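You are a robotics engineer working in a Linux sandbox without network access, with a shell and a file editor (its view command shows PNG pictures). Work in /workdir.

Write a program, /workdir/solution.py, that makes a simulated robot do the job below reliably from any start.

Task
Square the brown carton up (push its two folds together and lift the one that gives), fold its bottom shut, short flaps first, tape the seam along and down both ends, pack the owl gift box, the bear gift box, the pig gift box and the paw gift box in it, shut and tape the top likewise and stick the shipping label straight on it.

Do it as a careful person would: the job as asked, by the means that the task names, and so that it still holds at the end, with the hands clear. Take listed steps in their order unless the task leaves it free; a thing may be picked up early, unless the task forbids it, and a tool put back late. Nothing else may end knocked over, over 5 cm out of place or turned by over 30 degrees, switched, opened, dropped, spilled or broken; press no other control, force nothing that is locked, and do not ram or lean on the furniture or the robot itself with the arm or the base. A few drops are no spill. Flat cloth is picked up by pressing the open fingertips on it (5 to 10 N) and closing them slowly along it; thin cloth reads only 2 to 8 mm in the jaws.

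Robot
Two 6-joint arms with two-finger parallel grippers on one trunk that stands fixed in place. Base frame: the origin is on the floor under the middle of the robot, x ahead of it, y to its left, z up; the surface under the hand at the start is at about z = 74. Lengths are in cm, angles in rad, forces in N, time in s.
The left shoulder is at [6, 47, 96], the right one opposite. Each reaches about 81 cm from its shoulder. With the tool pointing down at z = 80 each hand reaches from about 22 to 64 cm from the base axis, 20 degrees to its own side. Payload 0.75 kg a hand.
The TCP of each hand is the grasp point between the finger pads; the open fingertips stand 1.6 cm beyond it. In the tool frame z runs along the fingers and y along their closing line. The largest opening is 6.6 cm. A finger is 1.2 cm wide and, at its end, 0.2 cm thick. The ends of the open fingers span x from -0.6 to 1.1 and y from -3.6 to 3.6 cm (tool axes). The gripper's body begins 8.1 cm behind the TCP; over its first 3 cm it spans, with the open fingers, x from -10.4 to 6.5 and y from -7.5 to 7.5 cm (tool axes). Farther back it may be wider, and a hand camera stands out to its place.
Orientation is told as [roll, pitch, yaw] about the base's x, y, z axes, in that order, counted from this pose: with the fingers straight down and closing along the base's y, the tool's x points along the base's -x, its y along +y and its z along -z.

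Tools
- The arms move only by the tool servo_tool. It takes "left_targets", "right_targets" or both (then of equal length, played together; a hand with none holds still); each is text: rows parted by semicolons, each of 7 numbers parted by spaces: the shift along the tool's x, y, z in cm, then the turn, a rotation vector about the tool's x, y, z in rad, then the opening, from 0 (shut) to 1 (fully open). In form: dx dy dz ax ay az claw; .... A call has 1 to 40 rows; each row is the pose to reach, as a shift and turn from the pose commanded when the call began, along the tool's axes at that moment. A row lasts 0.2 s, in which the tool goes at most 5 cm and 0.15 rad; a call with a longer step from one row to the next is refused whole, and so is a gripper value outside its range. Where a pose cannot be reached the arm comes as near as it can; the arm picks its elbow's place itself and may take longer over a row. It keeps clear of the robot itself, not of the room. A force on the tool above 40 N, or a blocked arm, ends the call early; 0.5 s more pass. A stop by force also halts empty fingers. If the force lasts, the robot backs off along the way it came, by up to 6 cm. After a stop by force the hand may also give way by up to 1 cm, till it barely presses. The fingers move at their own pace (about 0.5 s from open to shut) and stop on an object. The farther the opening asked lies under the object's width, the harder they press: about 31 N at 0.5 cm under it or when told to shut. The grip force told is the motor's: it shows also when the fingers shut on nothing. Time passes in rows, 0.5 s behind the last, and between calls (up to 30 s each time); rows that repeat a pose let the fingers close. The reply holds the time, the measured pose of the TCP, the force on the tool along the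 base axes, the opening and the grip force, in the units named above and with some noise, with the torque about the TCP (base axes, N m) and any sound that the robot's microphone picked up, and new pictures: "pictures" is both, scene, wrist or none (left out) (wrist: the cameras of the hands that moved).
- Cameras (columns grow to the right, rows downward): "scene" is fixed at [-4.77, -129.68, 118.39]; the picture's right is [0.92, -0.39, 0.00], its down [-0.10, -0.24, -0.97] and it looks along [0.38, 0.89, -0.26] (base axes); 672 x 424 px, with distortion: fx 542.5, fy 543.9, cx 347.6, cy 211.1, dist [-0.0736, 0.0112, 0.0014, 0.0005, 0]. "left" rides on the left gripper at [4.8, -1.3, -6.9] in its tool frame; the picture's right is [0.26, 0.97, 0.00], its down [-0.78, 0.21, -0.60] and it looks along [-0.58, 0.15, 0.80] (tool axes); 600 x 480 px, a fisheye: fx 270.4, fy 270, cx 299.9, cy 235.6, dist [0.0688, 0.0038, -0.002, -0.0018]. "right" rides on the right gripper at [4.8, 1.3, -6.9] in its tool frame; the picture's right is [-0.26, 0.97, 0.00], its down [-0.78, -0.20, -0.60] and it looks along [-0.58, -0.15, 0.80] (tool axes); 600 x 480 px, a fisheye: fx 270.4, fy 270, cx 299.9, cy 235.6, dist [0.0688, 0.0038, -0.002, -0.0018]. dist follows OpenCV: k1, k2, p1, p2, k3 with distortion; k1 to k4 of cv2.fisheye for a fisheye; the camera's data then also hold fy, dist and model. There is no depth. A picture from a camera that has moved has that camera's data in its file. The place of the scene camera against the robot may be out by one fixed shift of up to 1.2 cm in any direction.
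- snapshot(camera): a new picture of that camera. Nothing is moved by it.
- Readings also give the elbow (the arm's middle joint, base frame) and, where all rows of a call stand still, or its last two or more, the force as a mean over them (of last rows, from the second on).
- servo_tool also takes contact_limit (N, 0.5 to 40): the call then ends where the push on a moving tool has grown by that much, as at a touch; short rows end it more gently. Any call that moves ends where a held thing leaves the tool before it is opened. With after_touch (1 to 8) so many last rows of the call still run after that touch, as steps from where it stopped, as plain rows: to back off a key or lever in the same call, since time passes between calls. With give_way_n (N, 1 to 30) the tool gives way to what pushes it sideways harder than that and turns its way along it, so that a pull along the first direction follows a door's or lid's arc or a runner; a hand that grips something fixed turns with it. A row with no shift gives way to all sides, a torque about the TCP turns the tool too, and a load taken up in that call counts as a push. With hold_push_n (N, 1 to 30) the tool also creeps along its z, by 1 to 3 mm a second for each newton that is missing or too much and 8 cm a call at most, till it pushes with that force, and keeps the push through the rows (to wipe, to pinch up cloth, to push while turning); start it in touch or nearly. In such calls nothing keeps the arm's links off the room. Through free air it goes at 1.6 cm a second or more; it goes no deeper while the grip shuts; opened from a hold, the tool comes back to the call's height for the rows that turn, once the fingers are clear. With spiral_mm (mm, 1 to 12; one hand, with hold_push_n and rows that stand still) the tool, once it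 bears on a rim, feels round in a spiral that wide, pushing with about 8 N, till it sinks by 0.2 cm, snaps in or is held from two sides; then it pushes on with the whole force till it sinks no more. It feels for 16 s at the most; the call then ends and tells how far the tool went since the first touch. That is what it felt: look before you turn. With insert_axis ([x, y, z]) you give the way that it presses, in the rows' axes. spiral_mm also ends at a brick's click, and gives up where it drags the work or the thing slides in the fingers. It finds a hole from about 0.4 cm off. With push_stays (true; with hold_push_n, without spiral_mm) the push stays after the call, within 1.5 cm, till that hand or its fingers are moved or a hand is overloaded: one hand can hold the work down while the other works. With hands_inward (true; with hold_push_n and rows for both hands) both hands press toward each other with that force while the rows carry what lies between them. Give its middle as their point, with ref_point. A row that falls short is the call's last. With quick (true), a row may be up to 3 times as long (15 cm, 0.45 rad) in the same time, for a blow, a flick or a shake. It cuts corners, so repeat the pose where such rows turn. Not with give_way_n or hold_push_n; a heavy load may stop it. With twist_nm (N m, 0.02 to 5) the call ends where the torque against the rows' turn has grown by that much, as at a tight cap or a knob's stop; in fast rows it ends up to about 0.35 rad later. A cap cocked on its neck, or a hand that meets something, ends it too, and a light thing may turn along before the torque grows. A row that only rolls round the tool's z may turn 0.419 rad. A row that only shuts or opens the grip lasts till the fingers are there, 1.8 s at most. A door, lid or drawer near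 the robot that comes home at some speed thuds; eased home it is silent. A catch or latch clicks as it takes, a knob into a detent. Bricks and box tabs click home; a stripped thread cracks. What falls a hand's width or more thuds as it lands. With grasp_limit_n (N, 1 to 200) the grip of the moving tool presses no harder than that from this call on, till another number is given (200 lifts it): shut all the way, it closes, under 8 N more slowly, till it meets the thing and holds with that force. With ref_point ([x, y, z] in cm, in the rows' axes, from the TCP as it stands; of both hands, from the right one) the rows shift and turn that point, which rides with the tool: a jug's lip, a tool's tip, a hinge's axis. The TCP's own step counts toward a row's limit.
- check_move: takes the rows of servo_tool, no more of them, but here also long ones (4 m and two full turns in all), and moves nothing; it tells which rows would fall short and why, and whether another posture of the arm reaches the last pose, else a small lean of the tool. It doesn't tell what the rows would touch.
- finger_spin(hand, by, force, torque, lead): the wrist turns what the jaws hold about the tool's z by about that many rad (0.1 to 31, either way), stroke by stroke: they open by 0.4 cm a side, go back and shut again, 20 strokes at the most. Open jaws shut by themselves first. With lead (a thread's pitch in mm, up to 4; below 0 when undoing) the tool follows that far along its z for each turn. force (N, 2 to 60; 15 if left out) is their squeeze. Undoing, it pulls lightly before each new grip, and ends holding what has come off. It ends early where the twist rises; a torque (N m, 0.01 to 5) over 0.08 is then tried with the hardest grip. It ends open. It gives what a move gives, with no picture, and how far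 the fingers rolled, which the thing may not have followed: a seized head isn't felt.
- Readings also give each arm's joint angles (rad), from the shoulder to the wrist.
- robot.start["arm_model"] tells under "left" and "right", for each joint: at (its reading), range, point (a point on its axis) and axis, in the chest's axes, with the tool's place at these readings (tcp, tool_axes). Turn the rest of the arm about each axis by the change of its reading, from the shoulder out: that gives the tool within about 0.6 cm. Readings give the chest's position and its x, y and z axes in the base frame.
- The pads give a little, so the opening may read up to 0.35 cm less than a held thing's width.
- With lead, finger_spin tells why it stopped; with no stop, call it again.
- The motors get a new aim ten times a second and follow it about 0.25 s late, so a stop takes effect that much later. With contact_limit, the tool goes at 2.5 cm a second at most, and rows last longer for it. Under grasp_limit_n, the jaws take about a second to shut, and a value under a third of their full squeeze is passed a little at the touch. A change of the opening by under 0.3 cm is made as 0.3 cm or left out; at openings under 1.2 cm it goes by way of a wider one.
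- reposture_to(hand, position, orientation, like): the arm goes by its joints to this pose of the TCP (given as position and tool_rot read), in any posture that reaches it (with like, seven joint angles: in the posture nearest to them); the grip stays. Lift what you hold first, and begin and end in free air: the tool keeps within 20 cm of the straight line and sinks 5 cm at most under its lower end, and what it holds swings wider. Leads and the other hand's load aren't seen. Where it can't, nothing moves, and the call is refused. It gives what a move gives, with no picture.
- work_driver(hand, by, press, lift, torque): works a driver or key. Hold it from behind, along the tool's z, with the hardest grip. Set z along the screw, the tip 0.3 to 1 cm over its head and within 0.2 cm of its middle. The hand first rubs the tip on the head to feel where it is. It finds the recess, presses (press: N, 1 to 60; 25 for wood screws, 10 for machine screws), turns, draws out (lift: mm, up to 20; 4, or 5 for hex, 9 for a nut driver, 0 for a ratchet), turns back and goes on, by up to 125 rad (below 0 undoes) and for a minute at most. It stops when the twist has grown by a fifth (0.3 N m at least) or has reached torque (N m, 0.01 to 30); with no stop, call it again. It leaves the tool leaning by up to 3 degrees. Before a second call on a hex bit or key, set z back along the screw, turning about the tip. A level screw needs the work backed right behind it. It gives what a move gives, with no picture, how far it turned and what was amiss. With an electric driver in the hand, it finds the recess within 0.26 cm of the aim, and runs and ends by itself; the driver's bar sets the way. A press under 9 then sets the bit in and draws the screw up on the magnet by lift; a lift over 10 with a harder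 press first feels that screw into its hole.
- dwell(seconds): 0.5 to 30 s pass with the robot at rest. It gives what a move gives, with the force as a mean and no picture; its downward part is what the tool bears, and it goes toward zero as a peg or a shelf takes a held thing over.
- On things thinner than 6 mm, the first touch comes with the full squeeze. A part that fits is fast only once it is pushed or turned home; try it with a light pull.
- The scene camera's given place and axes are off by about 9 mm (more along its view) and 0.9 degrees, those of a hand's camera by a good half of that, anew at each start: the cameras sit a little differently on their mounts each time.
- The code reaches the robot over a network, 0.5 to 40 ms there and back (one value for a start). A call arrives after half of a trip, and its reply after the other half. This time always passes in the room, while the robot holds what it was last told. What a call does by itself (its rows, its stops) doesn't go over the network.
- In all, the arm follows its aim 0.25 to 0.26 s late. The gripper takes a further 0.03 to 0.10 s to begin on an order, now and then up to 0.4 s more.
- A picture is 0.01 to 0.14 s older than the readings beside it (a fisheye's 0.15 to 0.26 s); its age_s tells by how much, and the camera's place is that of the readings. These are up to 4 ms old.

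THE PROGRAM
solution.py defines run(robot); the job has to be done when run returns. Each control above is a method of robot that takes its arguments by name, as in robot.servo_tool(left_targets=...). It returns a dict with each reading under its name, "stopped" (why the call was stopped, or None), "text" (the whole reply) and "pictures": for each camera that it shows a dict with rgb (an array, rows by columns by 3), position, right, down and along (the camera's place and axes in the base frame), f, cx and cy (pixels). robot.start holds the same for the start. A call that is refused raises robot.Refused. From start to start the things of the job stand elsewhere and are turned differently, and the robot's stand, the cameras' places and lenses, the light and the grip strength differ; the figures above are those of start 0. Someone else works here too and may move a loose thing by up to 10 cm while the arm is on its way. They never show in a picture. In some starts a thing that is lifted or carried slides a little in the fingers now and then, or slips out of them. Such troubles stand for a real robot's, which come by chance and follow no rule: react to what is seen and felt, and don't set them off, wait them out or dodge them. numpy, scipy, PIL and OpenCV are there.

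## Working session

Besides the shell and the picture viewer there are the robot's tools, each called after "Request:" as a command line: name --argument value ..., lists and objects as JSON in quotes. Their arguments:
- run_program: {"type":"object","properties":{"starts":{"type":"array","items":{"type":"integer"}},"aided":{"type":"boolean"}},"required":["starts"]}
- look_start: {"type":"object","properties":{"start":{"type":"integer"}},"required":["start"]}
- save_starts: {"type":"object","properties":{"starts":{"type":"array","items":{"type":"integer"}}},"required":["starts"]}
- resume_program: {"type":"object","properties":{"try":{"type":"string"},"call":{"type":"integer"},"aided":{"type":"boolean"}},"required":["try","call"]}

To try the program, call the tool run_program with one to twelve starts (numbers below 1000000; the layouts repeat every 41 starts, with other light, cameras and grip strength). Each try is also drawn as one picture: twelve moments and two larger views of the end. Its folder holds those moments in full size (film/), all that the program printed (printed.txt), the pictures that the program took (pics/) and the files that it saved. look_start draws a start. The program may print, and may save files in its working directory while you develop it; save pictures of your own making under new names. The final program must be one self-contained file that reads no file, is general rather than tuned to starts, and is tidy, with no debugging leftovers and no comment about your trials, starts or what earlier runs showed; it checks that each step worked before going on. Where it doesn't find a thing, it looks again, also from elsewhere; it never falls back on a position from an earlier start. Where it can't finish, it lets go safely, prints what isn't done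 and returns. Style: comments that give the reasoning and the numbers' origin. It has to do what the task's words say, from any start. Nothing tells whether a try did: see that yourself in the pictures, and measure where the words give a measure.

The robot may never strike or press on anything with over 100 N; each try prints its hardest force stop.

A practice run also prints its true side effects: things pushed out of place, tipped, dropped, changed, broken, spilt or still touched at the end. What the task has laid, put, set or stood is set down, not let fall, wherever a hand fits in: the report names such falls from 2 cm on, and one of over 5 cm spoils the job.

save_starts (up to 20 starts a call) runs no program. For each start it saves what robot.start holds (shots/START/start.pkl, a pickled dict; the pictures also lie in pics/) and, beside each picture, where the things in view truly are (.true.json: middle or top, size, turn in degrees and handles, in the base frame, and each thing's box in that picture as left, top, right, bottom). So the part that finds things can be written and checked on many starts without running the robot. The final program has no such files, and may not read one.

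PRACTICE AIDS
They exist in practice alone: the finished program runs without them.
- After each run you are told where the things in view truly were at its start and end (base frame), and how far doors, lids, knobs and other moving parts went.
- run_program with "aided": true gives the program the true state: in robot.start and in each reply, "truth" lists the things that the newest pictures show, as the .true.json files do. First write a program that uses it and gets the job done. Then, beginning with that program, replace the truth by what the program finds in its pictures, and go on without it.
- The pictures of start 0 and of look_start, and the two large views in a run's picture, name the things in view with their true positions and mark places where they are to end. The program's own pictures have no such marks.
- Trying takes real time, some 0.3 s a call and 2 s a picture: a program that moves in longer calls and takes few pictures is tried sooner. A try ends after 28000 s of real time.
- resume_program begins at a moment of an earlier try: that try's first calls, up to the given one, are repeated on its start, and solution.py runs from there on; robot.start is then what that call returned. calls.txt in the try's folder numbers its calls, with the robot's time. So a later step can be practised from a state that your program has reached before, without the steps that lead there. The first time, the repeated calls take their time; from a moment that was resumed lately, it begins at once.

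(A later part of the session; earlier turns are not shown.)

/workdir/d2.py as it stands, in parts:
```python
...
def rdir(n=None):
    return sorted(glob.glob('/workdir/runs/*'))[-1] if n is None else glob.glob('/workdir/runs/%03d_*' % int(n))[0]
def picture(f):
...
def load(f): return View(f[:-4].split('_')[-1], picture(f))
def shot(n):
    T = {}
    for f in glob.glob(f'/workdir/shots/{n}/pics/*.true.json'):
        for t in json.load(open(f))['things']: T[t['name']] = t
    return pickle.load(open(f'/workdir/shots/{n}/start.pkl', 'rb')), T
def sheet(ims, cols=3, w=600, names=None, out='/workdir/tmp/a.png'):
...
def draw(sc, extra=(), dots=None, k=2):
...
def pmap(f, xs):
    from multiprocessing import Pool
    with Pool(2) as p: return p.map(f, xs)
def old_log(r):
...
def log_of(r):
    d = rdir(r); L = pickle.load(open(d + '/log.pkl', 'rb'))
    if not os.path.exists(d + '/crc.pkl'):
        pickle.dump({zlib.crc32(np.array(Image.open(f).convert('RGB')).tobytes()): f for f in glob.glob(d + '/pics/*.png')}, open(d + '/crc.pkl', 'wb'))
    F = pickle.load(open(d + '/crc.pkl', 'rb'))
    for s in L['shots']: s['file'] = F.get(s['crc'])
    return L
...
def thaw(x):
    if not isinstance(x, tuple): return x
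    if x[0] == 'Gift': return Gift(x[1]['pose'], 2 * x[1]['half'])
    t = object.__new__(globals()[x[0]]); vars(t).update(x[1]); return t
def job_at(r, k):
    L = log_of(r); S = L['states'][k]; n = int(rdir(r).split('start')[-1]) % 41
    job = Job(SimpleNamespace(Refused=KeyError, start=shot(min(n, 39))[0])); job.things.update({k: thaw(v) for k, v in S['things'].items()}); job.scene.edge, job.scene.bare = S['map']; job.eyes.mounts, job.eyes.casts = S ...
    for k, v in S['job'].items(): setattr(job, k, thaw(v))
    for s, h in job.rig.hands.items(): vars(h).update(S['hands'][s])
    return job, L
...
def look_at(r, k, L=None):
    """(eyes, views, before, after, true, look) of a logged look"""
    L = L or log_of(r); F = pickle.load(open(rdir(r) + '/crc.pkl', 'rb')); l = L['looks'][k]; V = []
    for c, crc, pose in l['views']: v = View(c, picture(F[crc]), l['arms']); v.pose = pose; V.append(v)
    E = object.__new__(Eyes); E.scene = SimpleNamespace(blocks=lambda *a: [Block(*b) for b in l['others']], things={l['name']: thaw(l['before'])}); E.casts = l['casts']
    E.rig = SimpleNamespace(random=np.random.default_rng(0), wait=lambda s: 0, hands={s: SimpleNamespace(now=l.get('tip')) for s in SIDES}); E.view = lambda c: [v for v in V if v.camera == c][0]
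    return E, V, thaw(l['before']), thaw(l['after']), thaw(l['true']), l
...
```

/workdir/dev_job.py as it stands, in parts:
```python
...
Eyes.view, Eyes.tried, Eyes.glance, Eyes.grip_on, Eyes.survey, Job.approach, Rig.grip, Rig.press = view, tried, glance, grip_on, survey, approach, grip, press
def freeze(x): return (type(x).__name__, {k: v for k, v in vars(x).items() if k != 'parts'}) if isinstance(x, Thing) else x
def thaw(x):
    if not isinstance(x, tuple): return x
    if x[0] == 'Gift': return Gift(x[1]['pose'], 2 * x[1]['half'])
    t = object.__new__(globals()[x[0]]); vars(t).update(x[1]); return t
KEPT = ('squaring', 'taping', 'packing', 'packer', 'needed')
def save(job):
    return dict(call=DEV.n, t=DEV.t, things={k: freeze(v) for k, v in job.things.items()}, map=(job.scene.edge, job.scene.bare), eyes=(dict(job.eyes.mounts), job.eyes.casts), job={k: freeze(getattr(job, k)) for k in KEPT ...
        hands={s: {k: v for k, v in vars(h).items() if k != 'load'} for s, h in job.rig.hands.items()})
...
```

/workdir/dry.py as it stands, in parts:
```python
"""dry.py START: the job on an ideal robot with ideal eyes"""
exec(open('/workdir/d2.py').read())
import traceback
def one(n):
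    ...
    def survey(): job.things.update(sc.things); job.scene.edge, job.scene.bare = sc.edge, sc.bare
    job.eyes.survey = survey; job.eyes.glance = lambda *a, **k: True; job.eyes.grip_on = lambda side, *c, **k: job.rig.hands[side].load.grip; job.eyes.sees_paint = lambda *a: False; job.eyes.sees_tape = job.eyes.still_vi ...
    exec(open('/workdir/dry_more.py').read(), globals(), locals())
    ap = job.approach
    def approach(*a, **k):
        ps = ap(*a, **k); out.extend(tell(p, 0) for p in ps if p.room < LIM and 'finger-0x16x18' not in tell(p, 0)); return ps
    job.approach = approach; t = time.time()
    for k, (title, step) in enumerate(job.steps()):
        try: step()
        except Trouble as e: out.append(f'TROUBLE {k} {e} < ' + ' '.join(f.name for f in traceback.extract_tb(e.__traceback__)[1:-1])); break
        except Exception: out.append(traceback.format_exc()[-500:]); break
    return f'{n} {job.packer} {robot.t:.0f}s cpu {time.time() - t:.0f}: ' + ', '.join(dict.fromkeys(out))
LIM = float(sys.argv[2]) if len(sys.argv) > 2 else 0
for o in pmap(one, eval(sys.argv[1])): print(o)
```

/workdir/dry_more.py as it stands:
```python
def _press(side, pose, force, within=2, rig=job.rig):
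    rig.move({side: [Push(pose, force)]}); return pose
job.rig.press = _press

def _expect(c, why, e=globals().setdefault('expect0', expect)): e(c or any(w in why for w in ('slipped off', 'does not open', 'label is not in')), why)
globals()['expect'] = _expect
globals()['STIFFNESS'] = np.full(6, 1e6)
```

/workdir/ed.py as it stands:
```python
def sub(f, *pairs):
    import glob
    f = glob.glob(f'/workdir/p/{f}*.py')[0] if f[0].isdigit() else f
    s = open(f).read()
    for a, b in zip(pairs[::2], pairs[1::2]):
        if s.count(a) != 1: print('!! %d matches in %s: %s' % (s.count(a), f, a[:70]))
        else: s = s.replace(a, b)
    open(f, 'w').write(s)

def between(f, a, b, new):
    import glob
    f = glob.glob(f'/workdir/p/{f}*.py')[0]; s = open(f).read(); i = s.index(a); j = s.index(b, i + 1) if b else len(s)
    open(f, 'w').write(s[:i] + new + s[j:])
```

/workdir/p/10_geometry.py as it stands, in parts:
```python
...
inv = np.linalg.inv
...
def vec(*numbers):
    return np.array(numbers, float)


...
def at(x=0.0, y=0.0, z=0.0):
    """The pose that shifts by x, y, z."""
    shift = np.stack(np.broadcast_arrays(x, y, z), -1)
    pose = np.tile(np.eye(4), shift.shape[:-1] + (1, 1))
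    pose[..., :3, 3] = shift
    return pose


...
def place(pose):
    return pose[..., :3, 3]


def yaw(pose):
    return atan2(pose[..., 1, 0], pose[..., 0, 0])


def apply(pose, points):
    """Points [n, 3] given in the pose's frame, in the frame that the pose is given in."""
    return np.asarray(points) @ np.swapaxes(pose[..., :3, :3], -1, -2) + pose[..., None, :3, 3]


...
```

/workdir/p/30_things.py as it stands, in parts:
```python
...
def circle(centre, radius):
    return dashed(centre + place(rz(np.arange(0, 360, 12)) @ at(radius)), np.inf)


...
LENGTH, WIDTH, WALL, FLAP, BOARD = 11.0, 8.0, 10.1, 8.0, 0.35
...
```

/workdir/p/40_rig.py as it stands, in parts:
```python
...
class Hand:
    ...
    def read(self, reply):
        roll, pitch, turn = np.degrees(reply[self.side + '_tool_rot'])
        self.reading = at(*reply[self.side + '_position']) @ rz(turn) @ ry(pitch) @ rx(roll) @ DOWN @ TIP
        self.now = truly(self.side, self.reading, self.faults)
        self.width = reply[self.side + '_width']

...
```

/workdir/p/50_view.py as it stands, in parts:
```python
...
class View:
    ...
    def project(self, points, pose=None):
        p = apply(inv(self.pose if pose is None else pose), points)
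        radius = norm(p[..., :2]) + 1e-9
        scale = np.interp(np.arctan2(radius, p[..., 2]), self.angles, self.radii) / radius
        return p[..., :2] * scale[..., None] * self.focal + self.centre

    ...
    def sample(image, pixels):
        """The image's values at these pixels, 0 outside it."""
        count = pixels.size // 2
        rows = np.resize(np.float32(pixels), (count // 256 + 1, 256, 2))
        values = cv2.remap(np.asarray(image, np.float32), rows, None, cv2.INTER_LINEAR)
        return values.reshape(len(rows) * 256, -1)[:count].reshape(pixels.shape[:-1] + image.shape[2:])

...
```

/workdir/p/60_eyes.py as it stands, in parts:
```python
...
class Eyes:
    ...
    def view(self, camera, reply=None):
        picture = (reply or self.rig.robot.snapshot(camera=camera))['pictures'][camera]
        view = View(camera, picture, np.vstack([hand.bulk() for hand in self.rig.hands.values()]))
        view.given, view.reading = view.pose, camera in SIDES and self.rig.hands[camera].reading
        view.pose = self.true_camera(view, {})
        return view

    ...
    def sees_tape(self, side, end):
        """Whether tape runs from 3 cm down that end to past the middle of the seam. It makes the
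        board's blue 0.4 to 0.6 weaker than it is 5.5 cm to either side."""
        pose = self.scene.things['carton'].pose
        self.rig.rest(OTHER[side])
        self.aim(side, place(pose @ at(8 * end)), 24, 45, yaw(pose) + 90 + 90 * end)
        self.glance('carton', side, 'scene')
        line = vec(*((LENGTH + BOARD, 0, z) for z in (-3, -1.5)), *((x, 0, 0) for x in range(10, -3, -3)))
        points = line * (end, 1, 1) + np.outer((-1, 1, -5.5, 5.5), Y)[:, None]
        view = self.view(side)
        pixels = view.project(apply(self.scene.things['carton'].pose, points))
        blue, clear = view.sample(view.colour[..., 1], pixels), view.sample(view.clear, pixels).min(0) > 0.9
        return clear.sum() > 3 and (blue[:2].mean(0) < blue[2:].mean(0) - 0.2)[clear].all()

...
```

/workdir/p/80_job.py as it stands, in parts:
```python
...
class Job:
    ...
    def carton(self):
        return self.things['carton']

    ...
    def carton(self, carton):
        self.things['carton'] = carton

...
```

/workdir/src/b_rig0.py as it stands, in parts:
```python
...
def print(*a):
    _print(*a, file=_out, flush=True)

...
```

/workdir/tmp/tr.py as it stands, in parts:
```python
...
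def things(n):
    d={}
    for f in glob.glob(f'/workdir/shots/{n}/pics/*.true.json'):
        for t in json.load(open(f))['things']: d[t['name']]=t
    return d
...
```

Request:
run_program --starts '[1,3,4,5]' --aided true

```text
start 1: the program ran to its end; ended at 884 s after 387 calls; force stops 0; side effects: none; picture: runs/081_start1/film.png
truly, at the start (base frame, cm): brown carton middle [41.8, -12.4, 74.2], turned -94.0 degrees; owl gift box middle [33.5, 9.5, 76.1], turned -108.0 degrees; brown carton inside top [37.3, -12.1, 82.3], turned -94.0 degrees; bear gift box middle [29.3, 21.4, 75.6], turned -172.0 degrees; pig gift box middle [43.7, 15.4, 75.7], turned 78.0 degrees; paw gift box middle [54.3, 4.4, 75.4], turned -23.0 degrees; shipping label middle [53.1, 19.8, 81.5], turned -77.0 degrees; brown carton back wall middle [40.8, -28.3, 75.1], turned to 178.0 degrees (shut 90.0, open 0.0); brown carton back bottom flap middle [31.7, -27.8, 75.1], turned to 0.0 degrees (shut 90.0, open 0.0); brown carton front bottom flap middle [32.7, -11.8, 74.2], turned to 0.0 degrees (shut 90.0, open 0.0); brown carton left wall middle [42.0, -9.4, 74.8], turned to 2.0 degrees (shut 90.0, open 0.0); brown carton left bottom flap middle [33.2, -8.8, 74.8], turned to 0.0 degrees (shut 90.0, open 0.0); brown carton back top flap middle [49.9, -28.9, 75.1], turned to 0.0 degrees (shut 90.0, open 0.0); brown carton front top flap middle [50.9, -12.9, 74.2], turned to 0.0 degrees (shut 90.0, open 0.0); brown carton left top flap middle [50.7, -9.9, 74.8], turned to 0.0 degrees (shut 90.0, open 0.0); label feeder middle [55.6, 20.4, 77.7], turned -77.0 degrees
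truly, at the end (base frame, cm): brown carton middle [41.8, -2.1, 87.1], turned 141.0 degrees; owl gift box middle [42.1, 33.8, 76.1], turned -120.0 degrees; brown carton inside top [36.7, -8.4, 91.6], turned 141.0 degrees; bear gift box middle [49.9, 41.6, 75.6], turned 100.0 degrees; pig gift box middle [57.9, 35.8, 75.7], turned 60.0 degrees; paw gift box middle [32.3, 27.9, 75.4], turned -129.0 degrees; shipping label middle [53.1, 19.8, 81.5], turned -77.0 degrees; brown carton back bottom flap middle [33.9, -11.4, 92.2], turned to 90.5 degrees (shut 90.0, open 0.0); brown carton back wall middle [31.3, -14.6, 87.1], turned to 91.1 degrees (shut 90.0, open 0.0); little owl middle [31.5, 56.0, 75.9], turned -90.0 degrees; brown carton front bottom flap middle [39.3, -5.2, 92.2], turned to 90.5 degrees (shut 90.0, open 0.0); brown carton right bottom flap middle [31.0, -3.9, 91.5], turned to 95.1 degrees (shut 90.0, open 0.0); brown carton back top flap middle [31.3, -14.6, 78.0], turned to 0.1 degrees (shut 90.0, open 0.0); picket fence middle [39.5, 57.5, 75.9], turned -90.0 degrees; picket fence middle [47.0, 56.0, 75.9], turned -90.0 degrees; brown carton right wall middle [27.9, -1.3, 87.1], turned to 88.9 degrees (shut 90.0, open 0.0)
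truly, parts that move: brown carton back wall turns from 90 (shut) to 0 (open) degrees: 178 at the start, 45 to 178 on the way, 91.1 at the end; brown carton back bottom flap turns from 90 (shut) to 0 (open) degrees: 0 at the start, -6 to 90.6 on the way, 90.5 at the end; brown carton front bottom flap turns from 90 (shut) to 0 (open) degrees: 0 at the start, 0 to 90.5 on the way, 90.5 at the end; brown carton left wall turns from 90 (shut) to 0 (open) degrees: 2 at the start, 2 to 135 on the way, 88.9 at the end; brown carton left bottom flap turns from 90 (shut) to 0 (open) degrees: 0 at the start, 0 to 151.4 on the way, 93.7 at the end; brown carton back top flap turns from 90 (shut) to 0 (open) degrees: 0 at the start, -0.1 to 4.9 on the way, 0.1 at the end; brown carton front top flap turns from 90 (shut) to 0 (open) degrees: 0 at the start, -1 to 2.4 on the way, 1.2 at the end; brown carton left top flap turns from 90 (shut) to 0 (open) degrees: 0 at the start, 0 to 0 on the way, -0 at the end
Could not tape the bottom: the tape has not stuck all along
Could not tape the bottom: the tape has not stuck all along
Could not tape the bottom: the tape has not stuck all along
Not done: tape the bottom; turn it over; open its top; pack the owl gift box; pack the pig gift box; pack the paw gift box; pack the bear gift box; fold the short top flaps; fold the long top flaps; tape the top; take the label; lay the label on; press the label down

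start 3: the program ran to its end; ended at 929 s after 449 calls; force stops 0; side effects: none; picture: runs/081_start3/film.png
truly, at the start (base frame, cm): owl gift box middle [32.9, 21.6, 76.1], turned -75.0 degrees; brown carton inside top [36.6, -12.7, 82.3], turned -101.0 degrees; bear gift box middle [44.7, 23.4, 75.6], turned -155.0 degrees; pig gift box middle [41.6, 9.2, 75.7], turned 67.0 degrees; paw gift box middle [30.1, 8.1, 75.4], turned -163.0 degrees; shipping label middle [60.6, 5.4, 81.5], turned -90.0 degrees; brown carton left bottom flap middle [32.9, -8.9, 74.8], turned to 0.0 degrees (shut 90.0, open 0.0); brown carton front bottom flap middle [32.0, -11.8, 74.2], turned to 0.0 degrees (shut 90.0, open 0.0); brown carton left wall middle [41.5, -10.6, 74.8], turned to 2.0 degrees (shut 90.0, open 0.0); brown carton back bottom flap middle [29.0, -27.5, 75.1], turned to 0.0 degrees (shut 90.0, open 0.0); brown carton back wall middle [37.9, -29.2, 75.1], turned to 178.0 degrees (shut 90.0, open 0.0); brown carton left top flap middle [50.1, -12.2, 74.8], turned to 0.0 degrees (shut 90.0, open 0.0); brown carton front top flap middle [49.9, -15.3, 74.2], turned to 0.0 degrees (shut 90.0, open 0.0); brown carton right bottom flap middle [28.8, -30.5, 74.5], turned to -0.0 degrees (shut 90.0, open 0.0); brown carton right wall middle [37.3, -32.2, 74.5], turned to 2.0 degrees (shut 90.0, open 0.0); brown carton back top flap middle [46.9, -31.0, 75.1], turned to 0.0 degrees (shut 90.0, open 0.0)
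truly, at the end (base frame, cm): brown carton middle [41.9, -1.7, 87.1], turned 140.0 degrees; owl gift box middle [41.9, 36.4, 76.1], turned -80.0 degrees; brown carton inside top [36.6, -7.9, 91.6], turned 140.0 degrees; bear gift box middle [51.5, 18.7, 75.6], turned 80.0 degrees; shipping label middle [60.6, 5.4, 81.5], turned -90.0 degrees; brown carton back bottom flap middle [33.7, -10.8, 92.2], turned to 90.5 degrees (shut 90.0, open 0.0); brown carton back wall middle [31.1, -14.0, 87.1], turned to 91.6 degrees (shut 90.0, open 0.0); brown carton left bottom flap middle [42.0, -12.3, 91.6], turned to 92.7 degrees (shut 90.0, open 0.0); brown carton left wall middle [45.1, -15.0, 87.1], turned to 88.4 degrees (shut 90.0, open 0.0); little owl middle [31.5, 51.0, 75.9], turned -90.0 degrees; picket fence middle [39.5, 52.5, 75.9], turned -90.0 degrees; brown carton front bottom flap middle [39.3, -4.8, 92.2], turned to 90.4 degrees (shut 90.0, open 0.0); brown carton right bottom flap middle [30.9, -3.3, 91.5], turned to 94.6 degrees (shut 90.0, open 0.0); brown carton back top flap middle [31.1, -13.9, 78.0], turned to 0.7 degrees (shut 90.0, open 0.0); picket fence middle [47.0, 51.0, 75.9], turned -90.0 degrees; red tape gun middle [51.1, -50.1, 76.9], turned 33.0 degrees
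truly, parts that move: brown carton left bottom flap turns from 90 (shut) to 0 (open) degrees: 0 at the start, 0 to 151.4 on the way, 92.7 at the end; brown carton front bottom flap turns from 90 (shut) to 0 (open) degrees: 0 at the start, 0 to 90.4 on the way, 90.4 at the end; brown carton left wall turns from 90 (shut) to 0 (open) degrees: 2 at the start, 2 to 135 on the way, 88.4 at the end; brown carton back bottom flap turns from 90 (shut) to 0 (open) degrees: 0 at the start, -6.5 to 90.5 on the way, 90.5 at the end; brown carton back wall turns from 90 (shut) to 0 (open) degrees: 178 at the start, 45 to 178 on the way, 91.6 at the end; brown carton left top flap turns from 90 (shut) to 0 (open) degrees: 0 at the start, 0 to 1.3 on the way, 1.2 at the end; brown carton front top flap turns from 90 (shut) to 0 (open) degrees: 0 at the start, -0.2 to 1.8 on the way, 0.8 at the end; brown carton right bottom flap turns from 90 (shut) to 0 (open) degrees: -0 at the start, -0 to 152.8 on the way, 94.6 at the end
Could not make room: the owl box is not under the hand
Could not tape the bottom: the tape has not stuck all along
Could not tape the bottom: the tape has not stuck all along
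Could not tape the bottom: the tape has not stuck all along
Not done: tape the bottom; turn it over; open its top; pack the owl gift box; pack the pig gift box; pack the paw gift box; pack the bear gift box; fold the short top flaps; fold the long top flaps; tape the top; take the label; lay the label on; press the label down

start 4: the program ran to its end; ended at 904 s after 403 calls; force stops 0; side effects: none; picture: runs/081_start4/film.png
truly, at the start (base frame, cm): brown carton middle [44.0, -28.0, 74.2], turned -84.0 degrees; owl gift box middle [35.2, 3.2, 76.1], turned 95.0 degrees; brown carton inside top [39.5, -28.5, 82.3], turned -84.0 degrees; bear gift box middle [30.4, 14.3, 75.6], turned 10.0 degrees; pig gift box middle [45.0, -1.7, 75.7], turned 117.0 degrees; paw gift box middle [43.5, 10.8, 75.4], turned -100.0 degrees; shipping label middle [56.4, -0.1, 81.5], turned -119.0 degrees; brown carton left wall middle [43.7, -25.0, 74.8], turned to 2.0 degrees (shut 90.0, open 0.0); brown carton left bottom flap middle [35.0, -25.9, 74.8], turned to 0.0 degrees (shut 90.0, open 0.0); brown carton front bottom flap middle [34.9, -29.0, 74.2], turned to 0.0 degrees (shut 90.0, open 0.0); brown carton back wall middle [45.6, -43.9, 75.1], turned to 178.0 degrees (shut 90.0, open 0.0); brown carton back bottom flap middle [36.5, -44.9, 75.1], turned to 0.0 degrees (shut 90.0, open 0.0); brown carton left top flap middle [52.4, -24.1, 74.8], turned to 0.0 degrees (shut 90.0, open 0.0); brown carton front top flap middle [53.1, -27.1, 74.2], turned to 0.0 degrees (shut 90.0, open 0.0); brown carton right wall middle [45.9, -47.0, 74.5], turned to 2.0 degrees (shut 90.0, open 0.0); brown carton back top flap middle [54.7, -43.0, 75.1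], turned to 0.0 degrees (shut 90.0, open 0.0)
truly, at the end (base frame, cm): brown carton middle [42.1, -1.6, 87.1], turned 143.0 degrees; owl gift box middle [52.4, 21.6, 76.1], turned 100.0 degrees; brown carton inside top [37.1, -8.1, 91.6], turned 143.0 degrees; bear gift box middle [62.5, 27.4, 75.6], turned -80.0 degrees; shipping label middle [56.4, -0.1, 81.5], turned -119.0 degrees; brown carton back bottom flap middle [34.6, -11.3, 92.2], turned to 90.6 degrees (shut 90.0, open 0.0); brown carton back wall middle [32.2, -14.6, 87.1], turned to 90.2 degrees (shut 90.0, open 0.0); little owl middle [31.5, 41.0, 75.9], turned -90.0 degrees; brown carton left bottom flap middle [42.8, -12.4, 91.5], turned to 94.8 degrees (shut 90.0, open 0.0); brown carton left wall middle [46.0, -14.9, 87.1], turned to 89.8 degrees (shut 90.0, open 0.0); brown carton front bottom flap middle [39.6, -4.8, 92.2], turned to 90.6 degrees (shut 90.0, open 0.0); brown carton back top flap middle [32.1, -14.6, 78.0], turned to -0.3 degrees (shut 90.0, open 0.0); brown carton right bottom flap middle [31.5, -3.8, 91.5], turned to 94.6 degrees (shut 90.0, open 0.0); cottage roof middle [51.0, 55.5, 78.3], turned -90.0 degrees; brown carton left top flap middle [45.9, -14.8, 78.4], turned to 1.2 degrees (shut 90.0, open 0.0); brown carton right wall middle [28.2, -1.3, 87.1], turned to 89.8 degrees (shut 90.0, open 0.0)
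truly, parts that move: brown carton left wall turns from 90 (shut) to 0 (open) degrees: 2 at the start, 2 to 135 on the way, 89.8 at the end; brown carton left bottom flap turns from 90 (shut) to 0 (open) degrees: 0 at the start, 0 to 150.8 on the way, 94.8 at the end; brown carton front bottom flap turns from 90 (shut) to 0 (open) degrees: 0 at the start, 0 to 90.6 on the way, 90.6 at the end; brown carton back wall turns from 90 (shut) to 0 (open) degrees: 178 at the start, 45 to 178 on the way, 90.2 at the end; brown carton back bottom flap turns from 90 (shut) to 0 (open) degrees: 0 at the start, -7.6 to 90.6 on the way, 90.6 at the end; brown carton left top flap turns from 90 (shut) to 0 (open) degrees: 0 at the start, 0 to 2.4 on the way, 1.2 at the end; brown carton front top flap turns from 90 (shut) to 0 (open) degrees: 0 at the start, -0.4 to 2.3 on the way, 1.8 at the end; brown carton right wall turns from 90 (shut) to 0 (open) degrees: 2 at the start, 2 to 135 on the way, 89.8 at the end
Could not tape the bottom: the tape has not stuck all along
Could not tape the bottom: the tape has not stuck all along
Could not tape the bottom: the tape has not stuck all along
Not done: tape the bottom; turn it over; open its top; pack the owl gift box; pack the pig gift box; pack the paw gift box; pack the bear gift box; fold the short top flaps; fold the long top flaps; tape the top; take the label; lay the label on; press the label down

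start 5: the program ran to its end; ended at 1715 s after 814 calls; force stops 0; side effects: none; picture: runs/081_start5/film.png
truly, at the start (base frame, cm): brown carton middle [49.2, -14.0, 74.2], turned -124.0 degrees; owl gift box middle [47.6, 19.4, 76.1], turned -109.0 degrees; brown carton inside top [45.5, -11.5, 82.3], turned -124.0 degrees; bear gift box middle [35.5, 23.8, 75.6], turned 82.0 degrees; pig gift box middle [39.8, 8.0, 75.7], turned 44.0 degrees; paw gift box middle [29.6, 0.4, 75.4], turned 175.0 degrees; shipping label middle [57.2, 7.9, 81.5], turned -96.0 degrees; brown carton back bottom flap middle [32.7, -22.2, 75.1], turned to 0.0 degrees (shut 90.0, open 0.0); brown carton right bottom flap middle [31.4, -24.9, 74.5], turned to -0.0 degrees (shut 90.0, open 0.0); brown carton front bottom flap middle [41.6, -8.9, 74.2], turned to 0.0 degrees (shut 90.0, open 0.0); brown carton left bottom flap middle [43.6, -6.6, 74.8], turned to 0.0 degrees (shut 90.0, open 0.0); brown carton back wall middle [40.3, -27.3, 75.1], turned to 178.0 degrees (shut 90.0, open 0.0); label feeder middle [59.8, 7.6, 77.7], turned -96.0 degrees; brown carton left wall middle [50.9, -11.5, 74.8], turned to 2.0 degrees (shut 90.0, open 0.0); brown carton back top flap middle [47.9, -32.4, 75.1], turned to 0.0 degrees (shut 90.0, open 0.0); brown carton front top flap middle [56.8, -19.1, 74.2], turned to 0.0 degrees (shut 90.0, open 0.0)
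truly, at the end (base frame, cm): brown carton middle [30.8, -14.7, 79.2], turned 144.0 degrees; shipping label middle [57.2, 7.9, 81.5], turned -96.0 degrees; brown carton front top flap middle [33.2, -11.4, 84.3], turned to 90.7 degrees (shut 90.0, open 0.0); picket fence middle [39.5, 52.5, 75.9], turned -90.0 degrees; picket fence middle [47.0, 51.0, 75.9], turned -90.0 degrees; red tape gun middle [46.1, -53.9, 76.9], turned 23.0 degrees; brown carton back top flap middle [38.3, -4.9, 84.3], turned to 90.6 degrees (shut 90.0, open 0.0); brown carton right top flap middle [30.0, -4.0, 83.3], turned to 98.6 degrees (shut 90.0, open 0.0)
truly, parts that move: brown carton back bottom flap turns from 90 (shut) to 0 (open) degrees: 0 at the start, -7.1 to 90.6 on the way, 90.1 at the end; brown carton right bottom flap turns from 90 (shut) to 0 (open) degrees: -0 at the start, -0 to 152 on the way, 89.8 at the end; brown carton front bottom flap turns from 90 (shut) to 0 (open) degrees: 0 at the start, 0 to 90.5 on the way, 90.1 at the end; brown carton left bottom flap turns from 90 (shut) to 0 (open) degrees: 0 at the start, 0 to 151.6 on the way, 89.8 at the end; brown carton back wall turns from 90 (shut) to 0 (open) degrees: 178 at the start, 45 to 178 on the way, 89.1 at the end; brown carton left wall turns from 90 (shut) to 0 (open) degrees: 2 at the start, 2 to 135 on the way, 90.9 at the end; brown carton back top flap turns from 90 (shut) to 0 (open) degrees: 0 at the start, -78.4 to 90.6 on the way, 90.6 at the end; brown carton front top flap turns from 90 (shut) to 0 (open) degrees: 0 at the start, -75.7 to 90.8 on the way, 90.7 at the end
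Could not tape the bottom: the tape has not stuck all along
Could not tape the top: the tape has not stuck all along
Could not tape the top: the tape has not stuck all along
Could not tape the top: the tape has not stuck all along
Not done: tape the top; take the label; lay the label on; press the label down
```

```bash
cd /workdir; cat o.sh; for s in 1 3; do echo "--- $s"; head -45 runs/081_start$s/out.txt | cut -c1-170; done; cat tmp/dry.txt | cut -c1-250
```

```text
#!/bin/bash
cd /workdir; cat $(ls -dt runs/* | head -1)/out.txt
--- 1
    0 == 0 find the things
  123 faults [-0.1 -0.1  0.2  0.4  1.  -1.9  0.4  0.2 -0. ] [ 0.8  0.1 -0.1 -1.3 -0.9 -0.4 -0.1 -0.1  0. ]
  123 carton [-0.   0.2  0.1  0.5] gun [ 0.2  0.4 -0.   0.5] feeder [-0.1  0.1 -0.  -0.2] owl [-0.1  0.1 -0.   0.7] bear [-0.1  0.1 -0.  -0. ] pig [-0.1  0.1 -0.   0.1] p
  123 == 1 lay the work out
  123 == 2 make room
  276 == 3 square the carton up
  353 == 4 stand it up
  381 == 5 fold the short bottom flaps
  398    bend/l 0.2 rail-0x22x8@10 lean=8 tilt=0 roll=-180 y=0
  398    bend/r 0.2 finger-0x16x18@10 lean=0 tilt=0 roll=135 y=0
  443 == 6 fold the long bottom flaps
  494 == 7 tape the bottom
  533 #26 grip gun 1.11 [-0.2  0.  -0.   1.1 -3.4  1.3] roller err [ 0.2  0.2 -0.4]
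  542 #27 grip gun 0.94 [ 0.3  0.  -0.1 -0.9 -0.5 -1.6] roller err [ 0.3  0.2 -0. ]
  587 heard snap
  611 #28 grip gun 1.03 [-0.1  0.   0.2  0.3  0.   0.6] roller err [ 0.3  0.2 -0.1]
  623   sees_tape False ('right', -1)
  623 TROUBLE the tape has not stuck all along < tape:2185
  626 == 7 tape the bottom
  660 #34 grip gun 1.08 [-0.3 -0.   0.1  0.9 -5.9  0.6] roller err [0.4 0.4 0.1]
  670 #35 grip gun 0.93 [ 0.3  0.  -0.2 -0.4 -0.8 -0.8] roller err [ 0.1  0.2 -0.1]
  714 heard snap
  738 #36 grip gun 0.89 [-0.   0.   0.2  0.2 -1.9  0. ] roller err [ 0.3  0.5 -0.1]
  750   sees_tape False ('right', -1)
  750 TROUBLE the tape has not stuck all along < tape:2185
  752 == 7 tape the bottom
  786 #42 grip gun 1.15 [-0.2 -0.  -0.1  0.8 -2.8  1.2] roller err [ 0.2  0.1 -0.1]
  796 #43 grip gun 0.95 [ 0.2  0.  -0.  -0.6 -1.  -1.5] roller err [0.1 0.1 0.1]
  841 heard snap
  864 #44 grip gun 0.88 [-0.1 -0.   0.3  0.5 -4.5  0.3] roller err [ 0.4  0.3 -0. ]
  876   sees_tape False ('right', -1)
  876 TROUBLE the tape has not stuck all along < tape:2185
  884 real 946 s, 274 calls, 116 pictures
--- 3
    0 == 0 find the things
  121 faults [ 0.3 -0.   0.2 -0.4 -1.4 -0.7 -0.1 -0.3  0. ] [-0.  -0.4  1.  -0.5 -0.9  1.   0.1 -0.1  0.2]
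  121 carton [-0.  -0.2  0.   0.1] gun [ 0.   0.1 -0.   0.6] feeder [-0.1 -0.3 -0.  -0.9] owl [ 0.2 -0.2  0.  -0.6] bear [ 0.1 -0.3 -0.  -0.7] pig [ 0.1 -0.3  0.   0.2] p
  121 == 1 lay the work out
  121 == 2 make room
  160 #1 BAD owl l 0.20 err [ 1.9 -9.1  0.   0.4]
  160 TROUBLE the owl box is not under the hand < make_room:1939 take_gift:1948
  166 == 2 make room
  168 #2 BAD owl ls 0.29 err [ 1.9 -9.1  0.   0.4]
  276 == 3 square the carton up
  345    square/l -0.6 other x=-2.5 lean=40 swin=0 roll=90
  405 #26 see carton rs 0.93 err [ 0.2 -0.1  0.1  0.3] [ 0 -1  0 -1 -2] true [  34.9  -11.7   82.4 -103.3] [3 0 0 1 0]
  405 == 4 stand it up
  432 == 5 fold the short bottom flaps
  449    bend/l -0.0 rail-0x22x8@9 lean=8 tilt=0 roll=-180 y=0
  449    bend/r 0.2 finger-0x16x18@10 lean=0 tilt=0 roll=135 y=0
  494 == 6 fold the long bottom flaps
  548 #33 see carton ls 1.02 err [ 0.2 -0.   0.1  0.1] [ 0 -8  2  2 -1] true [ 36.   -7.5  92.1 139.9] [-2 93 92 53 53]
  548 == 7 tape the bottom
  588 #38 grip gun 0.90 [ 0.  -0.  -0.1  0.2 -0.1 -0. ] roller err [-0.   0.2 15.8]
  596 #39 grip gun 1.05 [ 0.   0.   0.1 -0.1 -0.2 -0.2] roller err [ 0.2 -0.2 -0.3]
  640 heard snap
  662 #40 grip gun 0.99 [ 0.   0.   0.1 -0.  -2.3  0. ] roller err [0.  0.1 0.2]
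  674   sees_tape False ('right', -1)
  674 TROUBLE the tape has not stuck all along < tape:2185
  676 == 7 tape the bottom
  710 #46 grip gun 0.93 [ 0.   0.   0.   0.6 -2.3  0.4] roller err [-0.   0.2 15.3]
  717 #47 grip gun 1.04 [-0.1  0.   0.  -0.3 -0.2 -0.3] roller err [ 0.1 -0.2 -0.2]
  770 heard snap
  788 #48 grip gun 0.87 [ 0.1 -0.   0.2 -0.2 -1.4  0. ] roller err [-0.1  0.3 -0. ]
  799   sees_tape False ('right', -1)
  799 TROUBLE the tape has not stuck all along < tape:2185
  802 == 7 tape the bottom
  836 #54 grip gun 0.97 [ 0.1 -0.1 -0.   0.2 -0.5 -0.2] roller err [ 0.   0.3 15.8]
  843 #55 grip gun 1.03 [-0.1 -0.   0.1 -0.4 -0.1 -0.3] roller err [ 0.  -0.2 -0.2]
  888 heard snap
  910 #56 grip gun 1.00 [-0.  -0.   0.3  0.8 -0.3  1.1] roller err [-0.1  0.1  8.2]
  922   sees_tape False ('right', -1)
  922 TROUBLE the tape has not stuck all along < tape:2185
  929 real 1013 s, 313 calls, 139 pictures
2 left 985s cpu 37: bend/l -1.3 reach@5, bend/l -0.4 reach@6
3 left 998s cpu 59: 
4 left 1011s cpu 70: 
5 left 1036s cpu 108: 
6 left 576s cpu 42: take_gift/l -1.1 other, TROUBLE 12 the hand does not get into the carton with the paw box < pack _expect
7 left 1006s cpu 37: 
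8 left 1011s cpu 53: 
9 left 1014s cpu 67: jump left q6 34, jump left q6 36
10 left 992s cpu 114: 
11 right 533s cpu 36: take_gift/r -0.6 q2@2, TROUBLE 10 a finger met the owl box < pack take_gift _expect
12 left 75s cpu 34: TROUBLE 2 a pose is out of the right arm's reach < make_room park_gift travel route _expect
13 left 1020s cpu 40: 
14 left 1028s cpu 35: 
15 left 1011s cpu 43: jump left q6 23
16 left 981s cpu 36: jump right q6 26, jump right q6 27, jump right q6 24, jump right q6 23, jump right q6 25
17 left 72s cpu 33: TROUBLE 2 a pose is out of the right arm's reach < make_room park_gift travel route _expect
18 left 51s cpu 28: TROUBLE 2 a finger met the bear box < make_room take_gift _expect
19 left 1006s cpu 43: 
20 left 996s cpu 44: jump left q6 22
21 left 972s cpu 34: 
22 left 909s cpu 35: TROUBLE 17 there is no room for the hands at the feeder < take_label approach approach _expect
23 left 974s cpu 34: 
24 left 1009s cpu 36: 
25 left 1003s cpu 32: 
26 right 557s cpu 27: square/l -0.8 other, bend/l -0.5 rail-0x22x8@9, take_gift/r -1.1 rail-0x16x8@1, TROUBLE 10 a finger met the owl box < pack take_gift _expect
27 left 1017s cpu 34: 
28 left 974s cpu 35: 
29 left 1017s cpu 32: 
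30 left 555s cpu 31: take_gift/l -1.3 other, TROUBLE 11 the hand does not get into the carton with the pig box < pack _expect
31 left 976s cpu 27: jump right q6 26, jump right q6 22, jump right q6 23
32 left 971s cpu 30: 
33 left 975s cpu 33: 
34 left 1032s cpu 31: bend/l -0.5 rail-0x22x8@8
35 left 972s cpu 33: square/l -0.4 other, jump right q6 24
36 left 1009s cpu 28: square/l -0.6 other
37 right 561s cpu 33: take_gift/r -0.7 finger-11x12x7@2, TROUBLE 10 a finger met the owl box < pack take_gift _expect
38 left 1005s cpu 36: 
39 left 964s cpu 36: square/l -0.6 other
```

```bash
cd /workdir && export OMP_NUM_THREADS=1; cat > tmp/e.py <<'E'
from ed import *
sub('/workdir/d2.py', """glob.glob('/workdir/runs/%03d_*' % int(n))[0]""", """glob.glob('/workdir/runs/%03d_start%s' % (n if isinstance(n, tuple) else (int(n), '*')))[0]""")
E
PYTHONPATH=. python3 tmp/e.py; grep -n "sees_tape\|==\|heard" runs/081_start5/out.txt | tail -32 | cut -c1-60 | paste - - - ; python3 - <<'E'
exec(open('d2.py').read())
ims=[]
import re
for s in (1,3,4,5):
    L=log_of((81,s)); ts=[float(l.split()[0]) for l in open(rdir((81,s))+'/out.txt') if 'sees_tape' in l]
    for t in ts[:1]+(ts[1:2] if s==5 else []):
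        k=max(i for i,l in enumerate(L['looks']) if l['t']<=t+.6)
        E,V,b,a,tr,l=look_at((81,s),k,L); view=V[0]; end=-1
        line = vec(*((LENGTH + BOARD, 0, z) for z in (-3, -1.5)), *((x, 0, 0) for x in range(10, -3, -3)))
        points = line * (end, 1, 1) + np.outer((-1, 1, -5.5, 5.5), Y)[:, None]
        px=view.project(apply(a.pose,points)); blue=view.sample(view.colour[...,1],px); print(s,(blue[:2].mean(0)-blue[2:].mean(0)),view.sample(view.clear,px).min(0))
        im=view.rgb.copy()
        for p in px.reshape(-1,2): cv2.circle(im,tuple(map(int,p)),2,(0,255,0),-1)
        c=px.reshape(-1,2).mean(0).astype(int); ims.append(im[max(c[1]-140,0):c[1]+140,max(c[0]-160,0):c[0]+160][::-1,::-1])
sheet(ims,5,330)
E
```

```text
11:  482 == 5 fold the short bottom flaps	14:  544 == 6 fold the long bottom flaps	15:  597 == 7 tape the bottom
19:  690 heard snap	21:  726   sees_tape False ('right', -1)	23:  731 == 7 tape the bottom
28:  817 heard snap	30:  862 == 8 turn it over	32:  919 == 9 open its top
34: 1004 == 10 pack the owl gift box	35: 1044 == 11 pack the pig gift box	36: 1087 == 12 pack the paw gift box
37: 1136 == 13 pack the bear gift box	38: 1182 == 14 fold the short top flaps	39: 1264 == 15 fold the long top flaps
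40: 1327 == 16 tape the top	43: 1378 heard rip, snap, rip	44: 1386 heard snap, rip, rip, rip
45: 1416 heard rip, rip, snap, rip	46: 1419 heard snap	48: 1452   sees_tape False ('right', -1)
50: 1458 == 16 tape the top	53: 1511 heard snap, rip, rip, rip	54: 1541 heard rip, rip, snap, rip
55: 1544 heard rip, snap	57: 1579   sees_tape False ('right', -1)	59: 1585 == 16 tape the top
62: 1630 heard rip, snap, rip	63: 1638 heard snap, rip, rip, rip	64: 1668 heard rip, rip, snap, rip
65: 1671 heard snap	67: 1704   sees_tape False ('right', -1)	
1 [-0.43 -0.44 -0.49 -0.48 -0.41 -0.28 -0.15] [1. 1. 1. 1. 1. 1. 1.]
3 [-0.44 -0.49 -0.45 -0.4  -0.3  -0.17 -0.01] [1. 1. 1. 1. 1. 1. 1.]
4 [-0.42 -0.42 -0.48 -0.43 -0.36 -0.22 -0.07] [1. 1. 1. 1. 1. 1. 1.]
5 [-0.46 -0.51 -0.53 -0.51 -0.45 -0.33 -0.2 ] [1. 1. 1. 1. 1. 1. 1.]
5 [-0.45 -0.5  -0.52 -0.49 -0.42 -0.3  -0.17] [1. 1. 1. 1. 1. 1. 1.]
```

View /workdir/tmp/a.png

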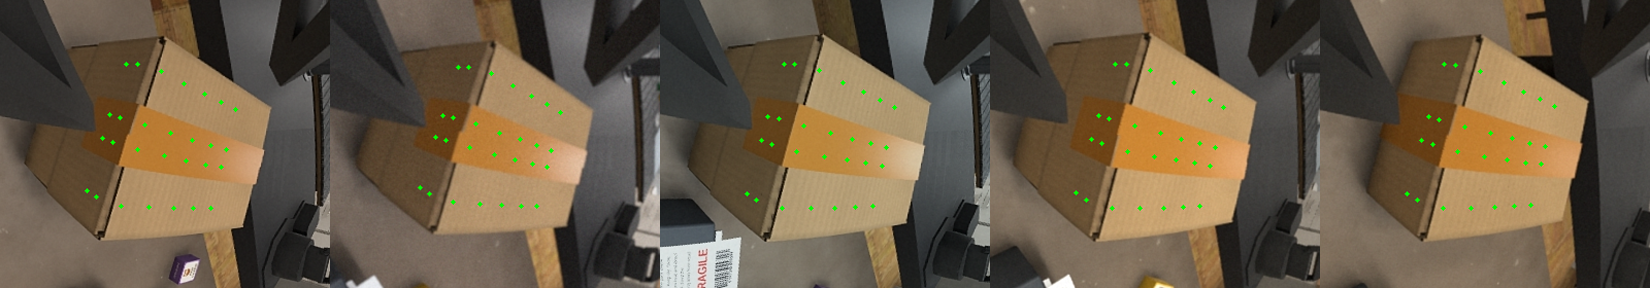

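```bash
cd /workdir && export OMP_NUM_THREADS=1; python3 - <<'E'
exec(open('d2.py').read())
L=log_of((81,5))
print([k for k in L['shots'][-1]['T'] if 'carton' not in k])
job,_=job_at((81,5),16)
for t0,t1,z in ((645,695,8),(1370,1422,0)):
  for rep,h in L['calls']:
    if t0<rep['t']<t1:
        a,n,f=h[RIGHT]; F=at(z=z)@job.carton.pose; R=F[:3,:3].T
        print(rep['t'],place(inv(F)@a).round(1),(R@place(n-a)).round(1),(R@f).round(),-(R@rep['right_wrist_force']).round(),rep['right_width'],rep.get('heard') or '')
E
```

```text
['owl gift box', 'bear gift box', 'pig gift box', 'paw gift box', 'shipping label', 'label feeder', 'red tape gun', 'little owl', 'picket fence', 'cottage roof']
645.1 [-31.   -0.1  10.6] [ 0.5 -0.1 -0.6] [0. 0. 0.] [-3. -2.  5.] 2.17 
648.0 [-27.2  -0.1   7.2] [ 0.1  0.3 -0.6] [ 5. -0. -0.] [10.  3.  4.] 2.18 rip
656.5 [-7.2 -0.8 18.9] [-6.9  0.6 -0.5] [  2.   0. -13.] [  2.   2. -10.] 2.17 rip, rip, rip
659.6 [-7.2 -0.8 18.9] [ 0.4  0.4 -0.1] [  2.   0. -13.] [  2.   2. -12.] 2.17 rip, rip
663.5 [-7.2 -0.8 18.9] [ 0.5  0.4 -0.1] [  2.   0. -13.] [  2.   1. -12.] 2.18 rip
666.2 [-7.2 -0.8 18.9] [ 0.5  0.4 -0.1] [  2.   0. -13.] [  1.   1. -10.] 2.18 
669.6 [-7.2 -0.8 18.9] [ 0.5  0.4 -0.1] [  2.   0. -13.] [  2.   1. -10.] 2.18 
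670.3 [-7.2 -0.8 18.9] [ 0.5  0.4 -0.1] [  2.   0. -13.] [  1.   3. -10.] 2.18 
678.8 [25.5 -1.7  6.6] [-8.7  0.2 10. ] [-6.  0. -1.] [ 3. -1. -7.] 2.28 rip, rip, rip, rip, rip
686.7 [25.5 -1.7  6.6] [-0.6  0.2 -0.4] [-6.  0. -1.] [-6. -0.  2.] 2.24 rip, rip
688.5 [22.4 -1.7  9.7] [-0.8 -0.1 -0.9] [-4.  0.  0.] [-6.  4.  4.] 2.25 
689.8 [20.3 -1.6 11.2] [-0.6 -0.  -0.9] [-4.  0.  0.] [-7.  4.  5.] 2.25 snap
693.1 [15.  -1.6 26.1] [ 0.1 -0.4 -0.6] [0. 0. 0.] [0. 1. 5.] 2.23 
1373.8 [-29.9  -0.5  10.7] [ 0.4  0.1 -0.4] [0. 0. 0.] [-3. -3.  4.] 2.17 
1374.8 [-29.9  -0.5  10.7] [ 0.4  0.  -0.4] [0. 0. 0.] [-3. -2.  4.] 2.17 
1377.7 [-26.1  -0.4   7.3] [-0.2  0.3 -0.6] [ 5. -0. -0.] [9. 3. 5.] 2.18 rip, snap, rip
1386.2 [-6.1 -0.7 18.9] [-7.1  0.2 -0.6] [  2.   0. -13.] [  3.   2. -11.] 2.18 snap, rip, rip, rip
1389.1 [-6.1 -0.7 18.9] [ 0.2  0.3 -0.2] [  2.   0. -13.] [  2.   2. -13.] 2.18 rip, rip
1393.0 [-6.1 -0.7 18.9] [ 0.3  0.3 -0.2] [  2.   0. -13.] [  2.  -0. -12.] 2.18 rip
1395.8 [-6.1 -0.7 18.9] [ 0.3  0.3 -0.2] [  2.   0. -13.] [  2.   0. -12.] 2.18 
1399.1 [-6.1 -0.7 18.9] [ 0.4  0.3 -0.2] [  2.   0. -13.] [ 2.  1. -9.] 2.18 
1399.8 [-6.1 -0.7 18.9] [ 0.4  0.3 -0.2] [  2.   0. -13.] [ 1.  1. -9.] 2.18 
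1408.3 [26.5 -0.6  6.6] [-9.1 -0.5  9.9] [-6.  0. -1.] [ 3. -2. -8.] 2.28 rip, rip, rip, rip
1416.2 [26.5 -0.6  6.6] [-0.7 -0.1 -0.7] [-6.  0. -1.] [-7. -1.  2.] 2.25 rip, rip, snap, rip
1418.0 [23.4 -0.6  9.8] [-1.  -0.1 -1.2] [-4.  0.  0.] [-7.  3.  5.] 2.28 
1419.3 [21.3 -0.6 11.2] [-0.7  0.  -0.8] [-4.  0.  0.] [-7.  3.  3.] 2.28 snap
```

```bash
cd /workdir && export OMP_NUM_THREADS=1 OPENBLAS_NUM_THREADS=1; cat > tmp/e.py <<'E'
from ed import *
sub('60', """        \"\"\"Whether tape runs from 3 cm down that end to past the middle of the seam. It makes the
        board's blue 0.4 to 0.6 weaker than it is 5.5 cm to either side.\"\"\"""", """        \"\"\"Whether tape runs from 3 cm down that end well onto the seam. It makes the board's blue
        0.4 to 0.6 weaker than it is 5.5 cm to either side, except farther off, where it glares.\"\"\"""",
"for x in range(10, -3, -3)))", "for x in (10, 8, 6)))",
"return clear.sum() > 3 and (blue[:2].mean(0) < blue[2:].mean(0) - 0.2)[clear].all()", "return (blue[:2].mean(0) < blue[2:].mean(0) - 0.15)[clear].all()")
sub('/workdir/dry.py', "        try: step()\n", """        pickle.dump(dict(things={k: freeze(v) for k, v in job.things.items()}, map=(job.scene.edge, job.scene.bare), job={a: freeze(getattr(job, a)) for a in ('squaring', 'taping', 'packing', 'packer', 'needed')}), open(f'/workdir/tmp/dry{n}_{k}.pkl', 'wb'))
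        if k > UPTO: break
        try: step()
""", "LIM = ", "UPTO = int(sys.argv[3]) if len(sys.argv) > 3 else 99\nLIM = ", "for o in pmap(one, eval(sys.argv[1])): print(o)", """from multiprocessing import Pool
for o in Pool(2).imap(one, eval(sys.argv[1])): print(o, flush=True)""")
open('/workdir/d2.py','a').write('''
def freeze(x): return (type(x).__name__, {k: v for k, v in vars(x).items() if k != 'parts'}) if isinstance(x, Thing) else x
def dry_at(n, k):
    S = pickle.load(open(f'/workdir/tmp/dry{n}_{k}.pkl', 'rb')); job = Job(SimpleNamespace(Refused=KeyError, start=shot(n)[0]))
    job.things.update({k: thaw(v) for k, v in S['things'].items()}); job.scene.edge, job.scene.bare = S['map']
    for k, v in S['job'].items(): setattr(job, k, thaw(v))
    return job
''')
E
PYTHONPATH=. python3 tmp/e.py; timeout 500 python3 dry.py "[6,30,11,26,37,12,17,18,22]" -0.3 | cut -c1-60; python3 - <<'E'
exec(open('d2.py').read())
ims=[];N=[(6,12),(30,11),(11,10),(26,10),(37,10),(12,2),(17,2),(18,2),(22,17)]
for n,k in N:
    j=dry_at(n,k); ims.append(draw(j.scene,(j.taping,j.packing,j.squaring),k=3)[45:,40:-20]); print(n,'T',place(j.taping.pose)[:2],round(yaw(j.taping.pose)),'P',place(j.packing.pose)[:2],round(yaw(j.packing.pose)),'feeder',place(j.things['feeder'].pose)[:2],round(yaw(j.things['feeder'].pose)),'edge',j.scene.edge)
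sheet(ims,3,450,N)
E
```

```text
6 left 576s cpu 32: take_gift/l -1.1 other, TROUBLE 12 the h
30 left 555s cpu 25: take_gift/l -1.3 other, TROUBLE 11 the 
11 right 533s cpu 29: take_gift/r -0.6 q2@2, TROUBLE 10 a fi
26 right 557s cpu 25: square/l -0.8 other, bend/l -0.5 rail-
37 right 561s cpu 31: take_gift/r -0.7 finger-11x12x7@2, TRO
12 left 75s cpu 26: TROUBLE 2 a pose is out of the right arm
17 left 72s cpu 24: TROUBLE 2 a pose is out of the right arm
18 left 51s cpu 23: TROUBLE 2 a finger met the bear box < ma
22 left 909s cpu 27: TROUBLE 17 there is no room for the han
6 T [38. -8.] 143 P [36.  8.] 95 feeder [51.08 31.94] -21 edge [-0.01 28.87]
30 T [36. -8.] 143 P [34.  6.] 95 feeder [51.95 -1.88] 13 edge [-0.02 22.34]
11 T [ 34. -10.] 143 P [ 30. -16.] 95 feeder [37.53  3.4 ] 6 edge [ 0.01 22.3 ]
26 T [ 34. -14.] 135 P [ 30. -10.] 85 feeder [42.8 -3.5] 0 edge [ 0.06 22.78]
37 T [ 36. -10.] 143 P [ 30. -14.] 95 feeder [38.5  5.3] 1 edge [ 0.01 22.04]
12 T [ 36. -12.] 143 P [34.  6.] 95 feeder [48.2 -4.1] -1 edge [-0.01 18.88]
17 T [36. -8.] 143 P [32.  2.] 95 feeder [43.21  8.86] -19 edge [ 0.01 24.56]
18 T [38. -8.] 143 P [36.  8.] 95 feeder [52.8 11.5] 0 edge [-0.02 28.55]
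22 T [ 36. -10.] 143 P [34.  6.] 95 feeder [48.21 -3.94] 31 edge [-0.   26.01]
```

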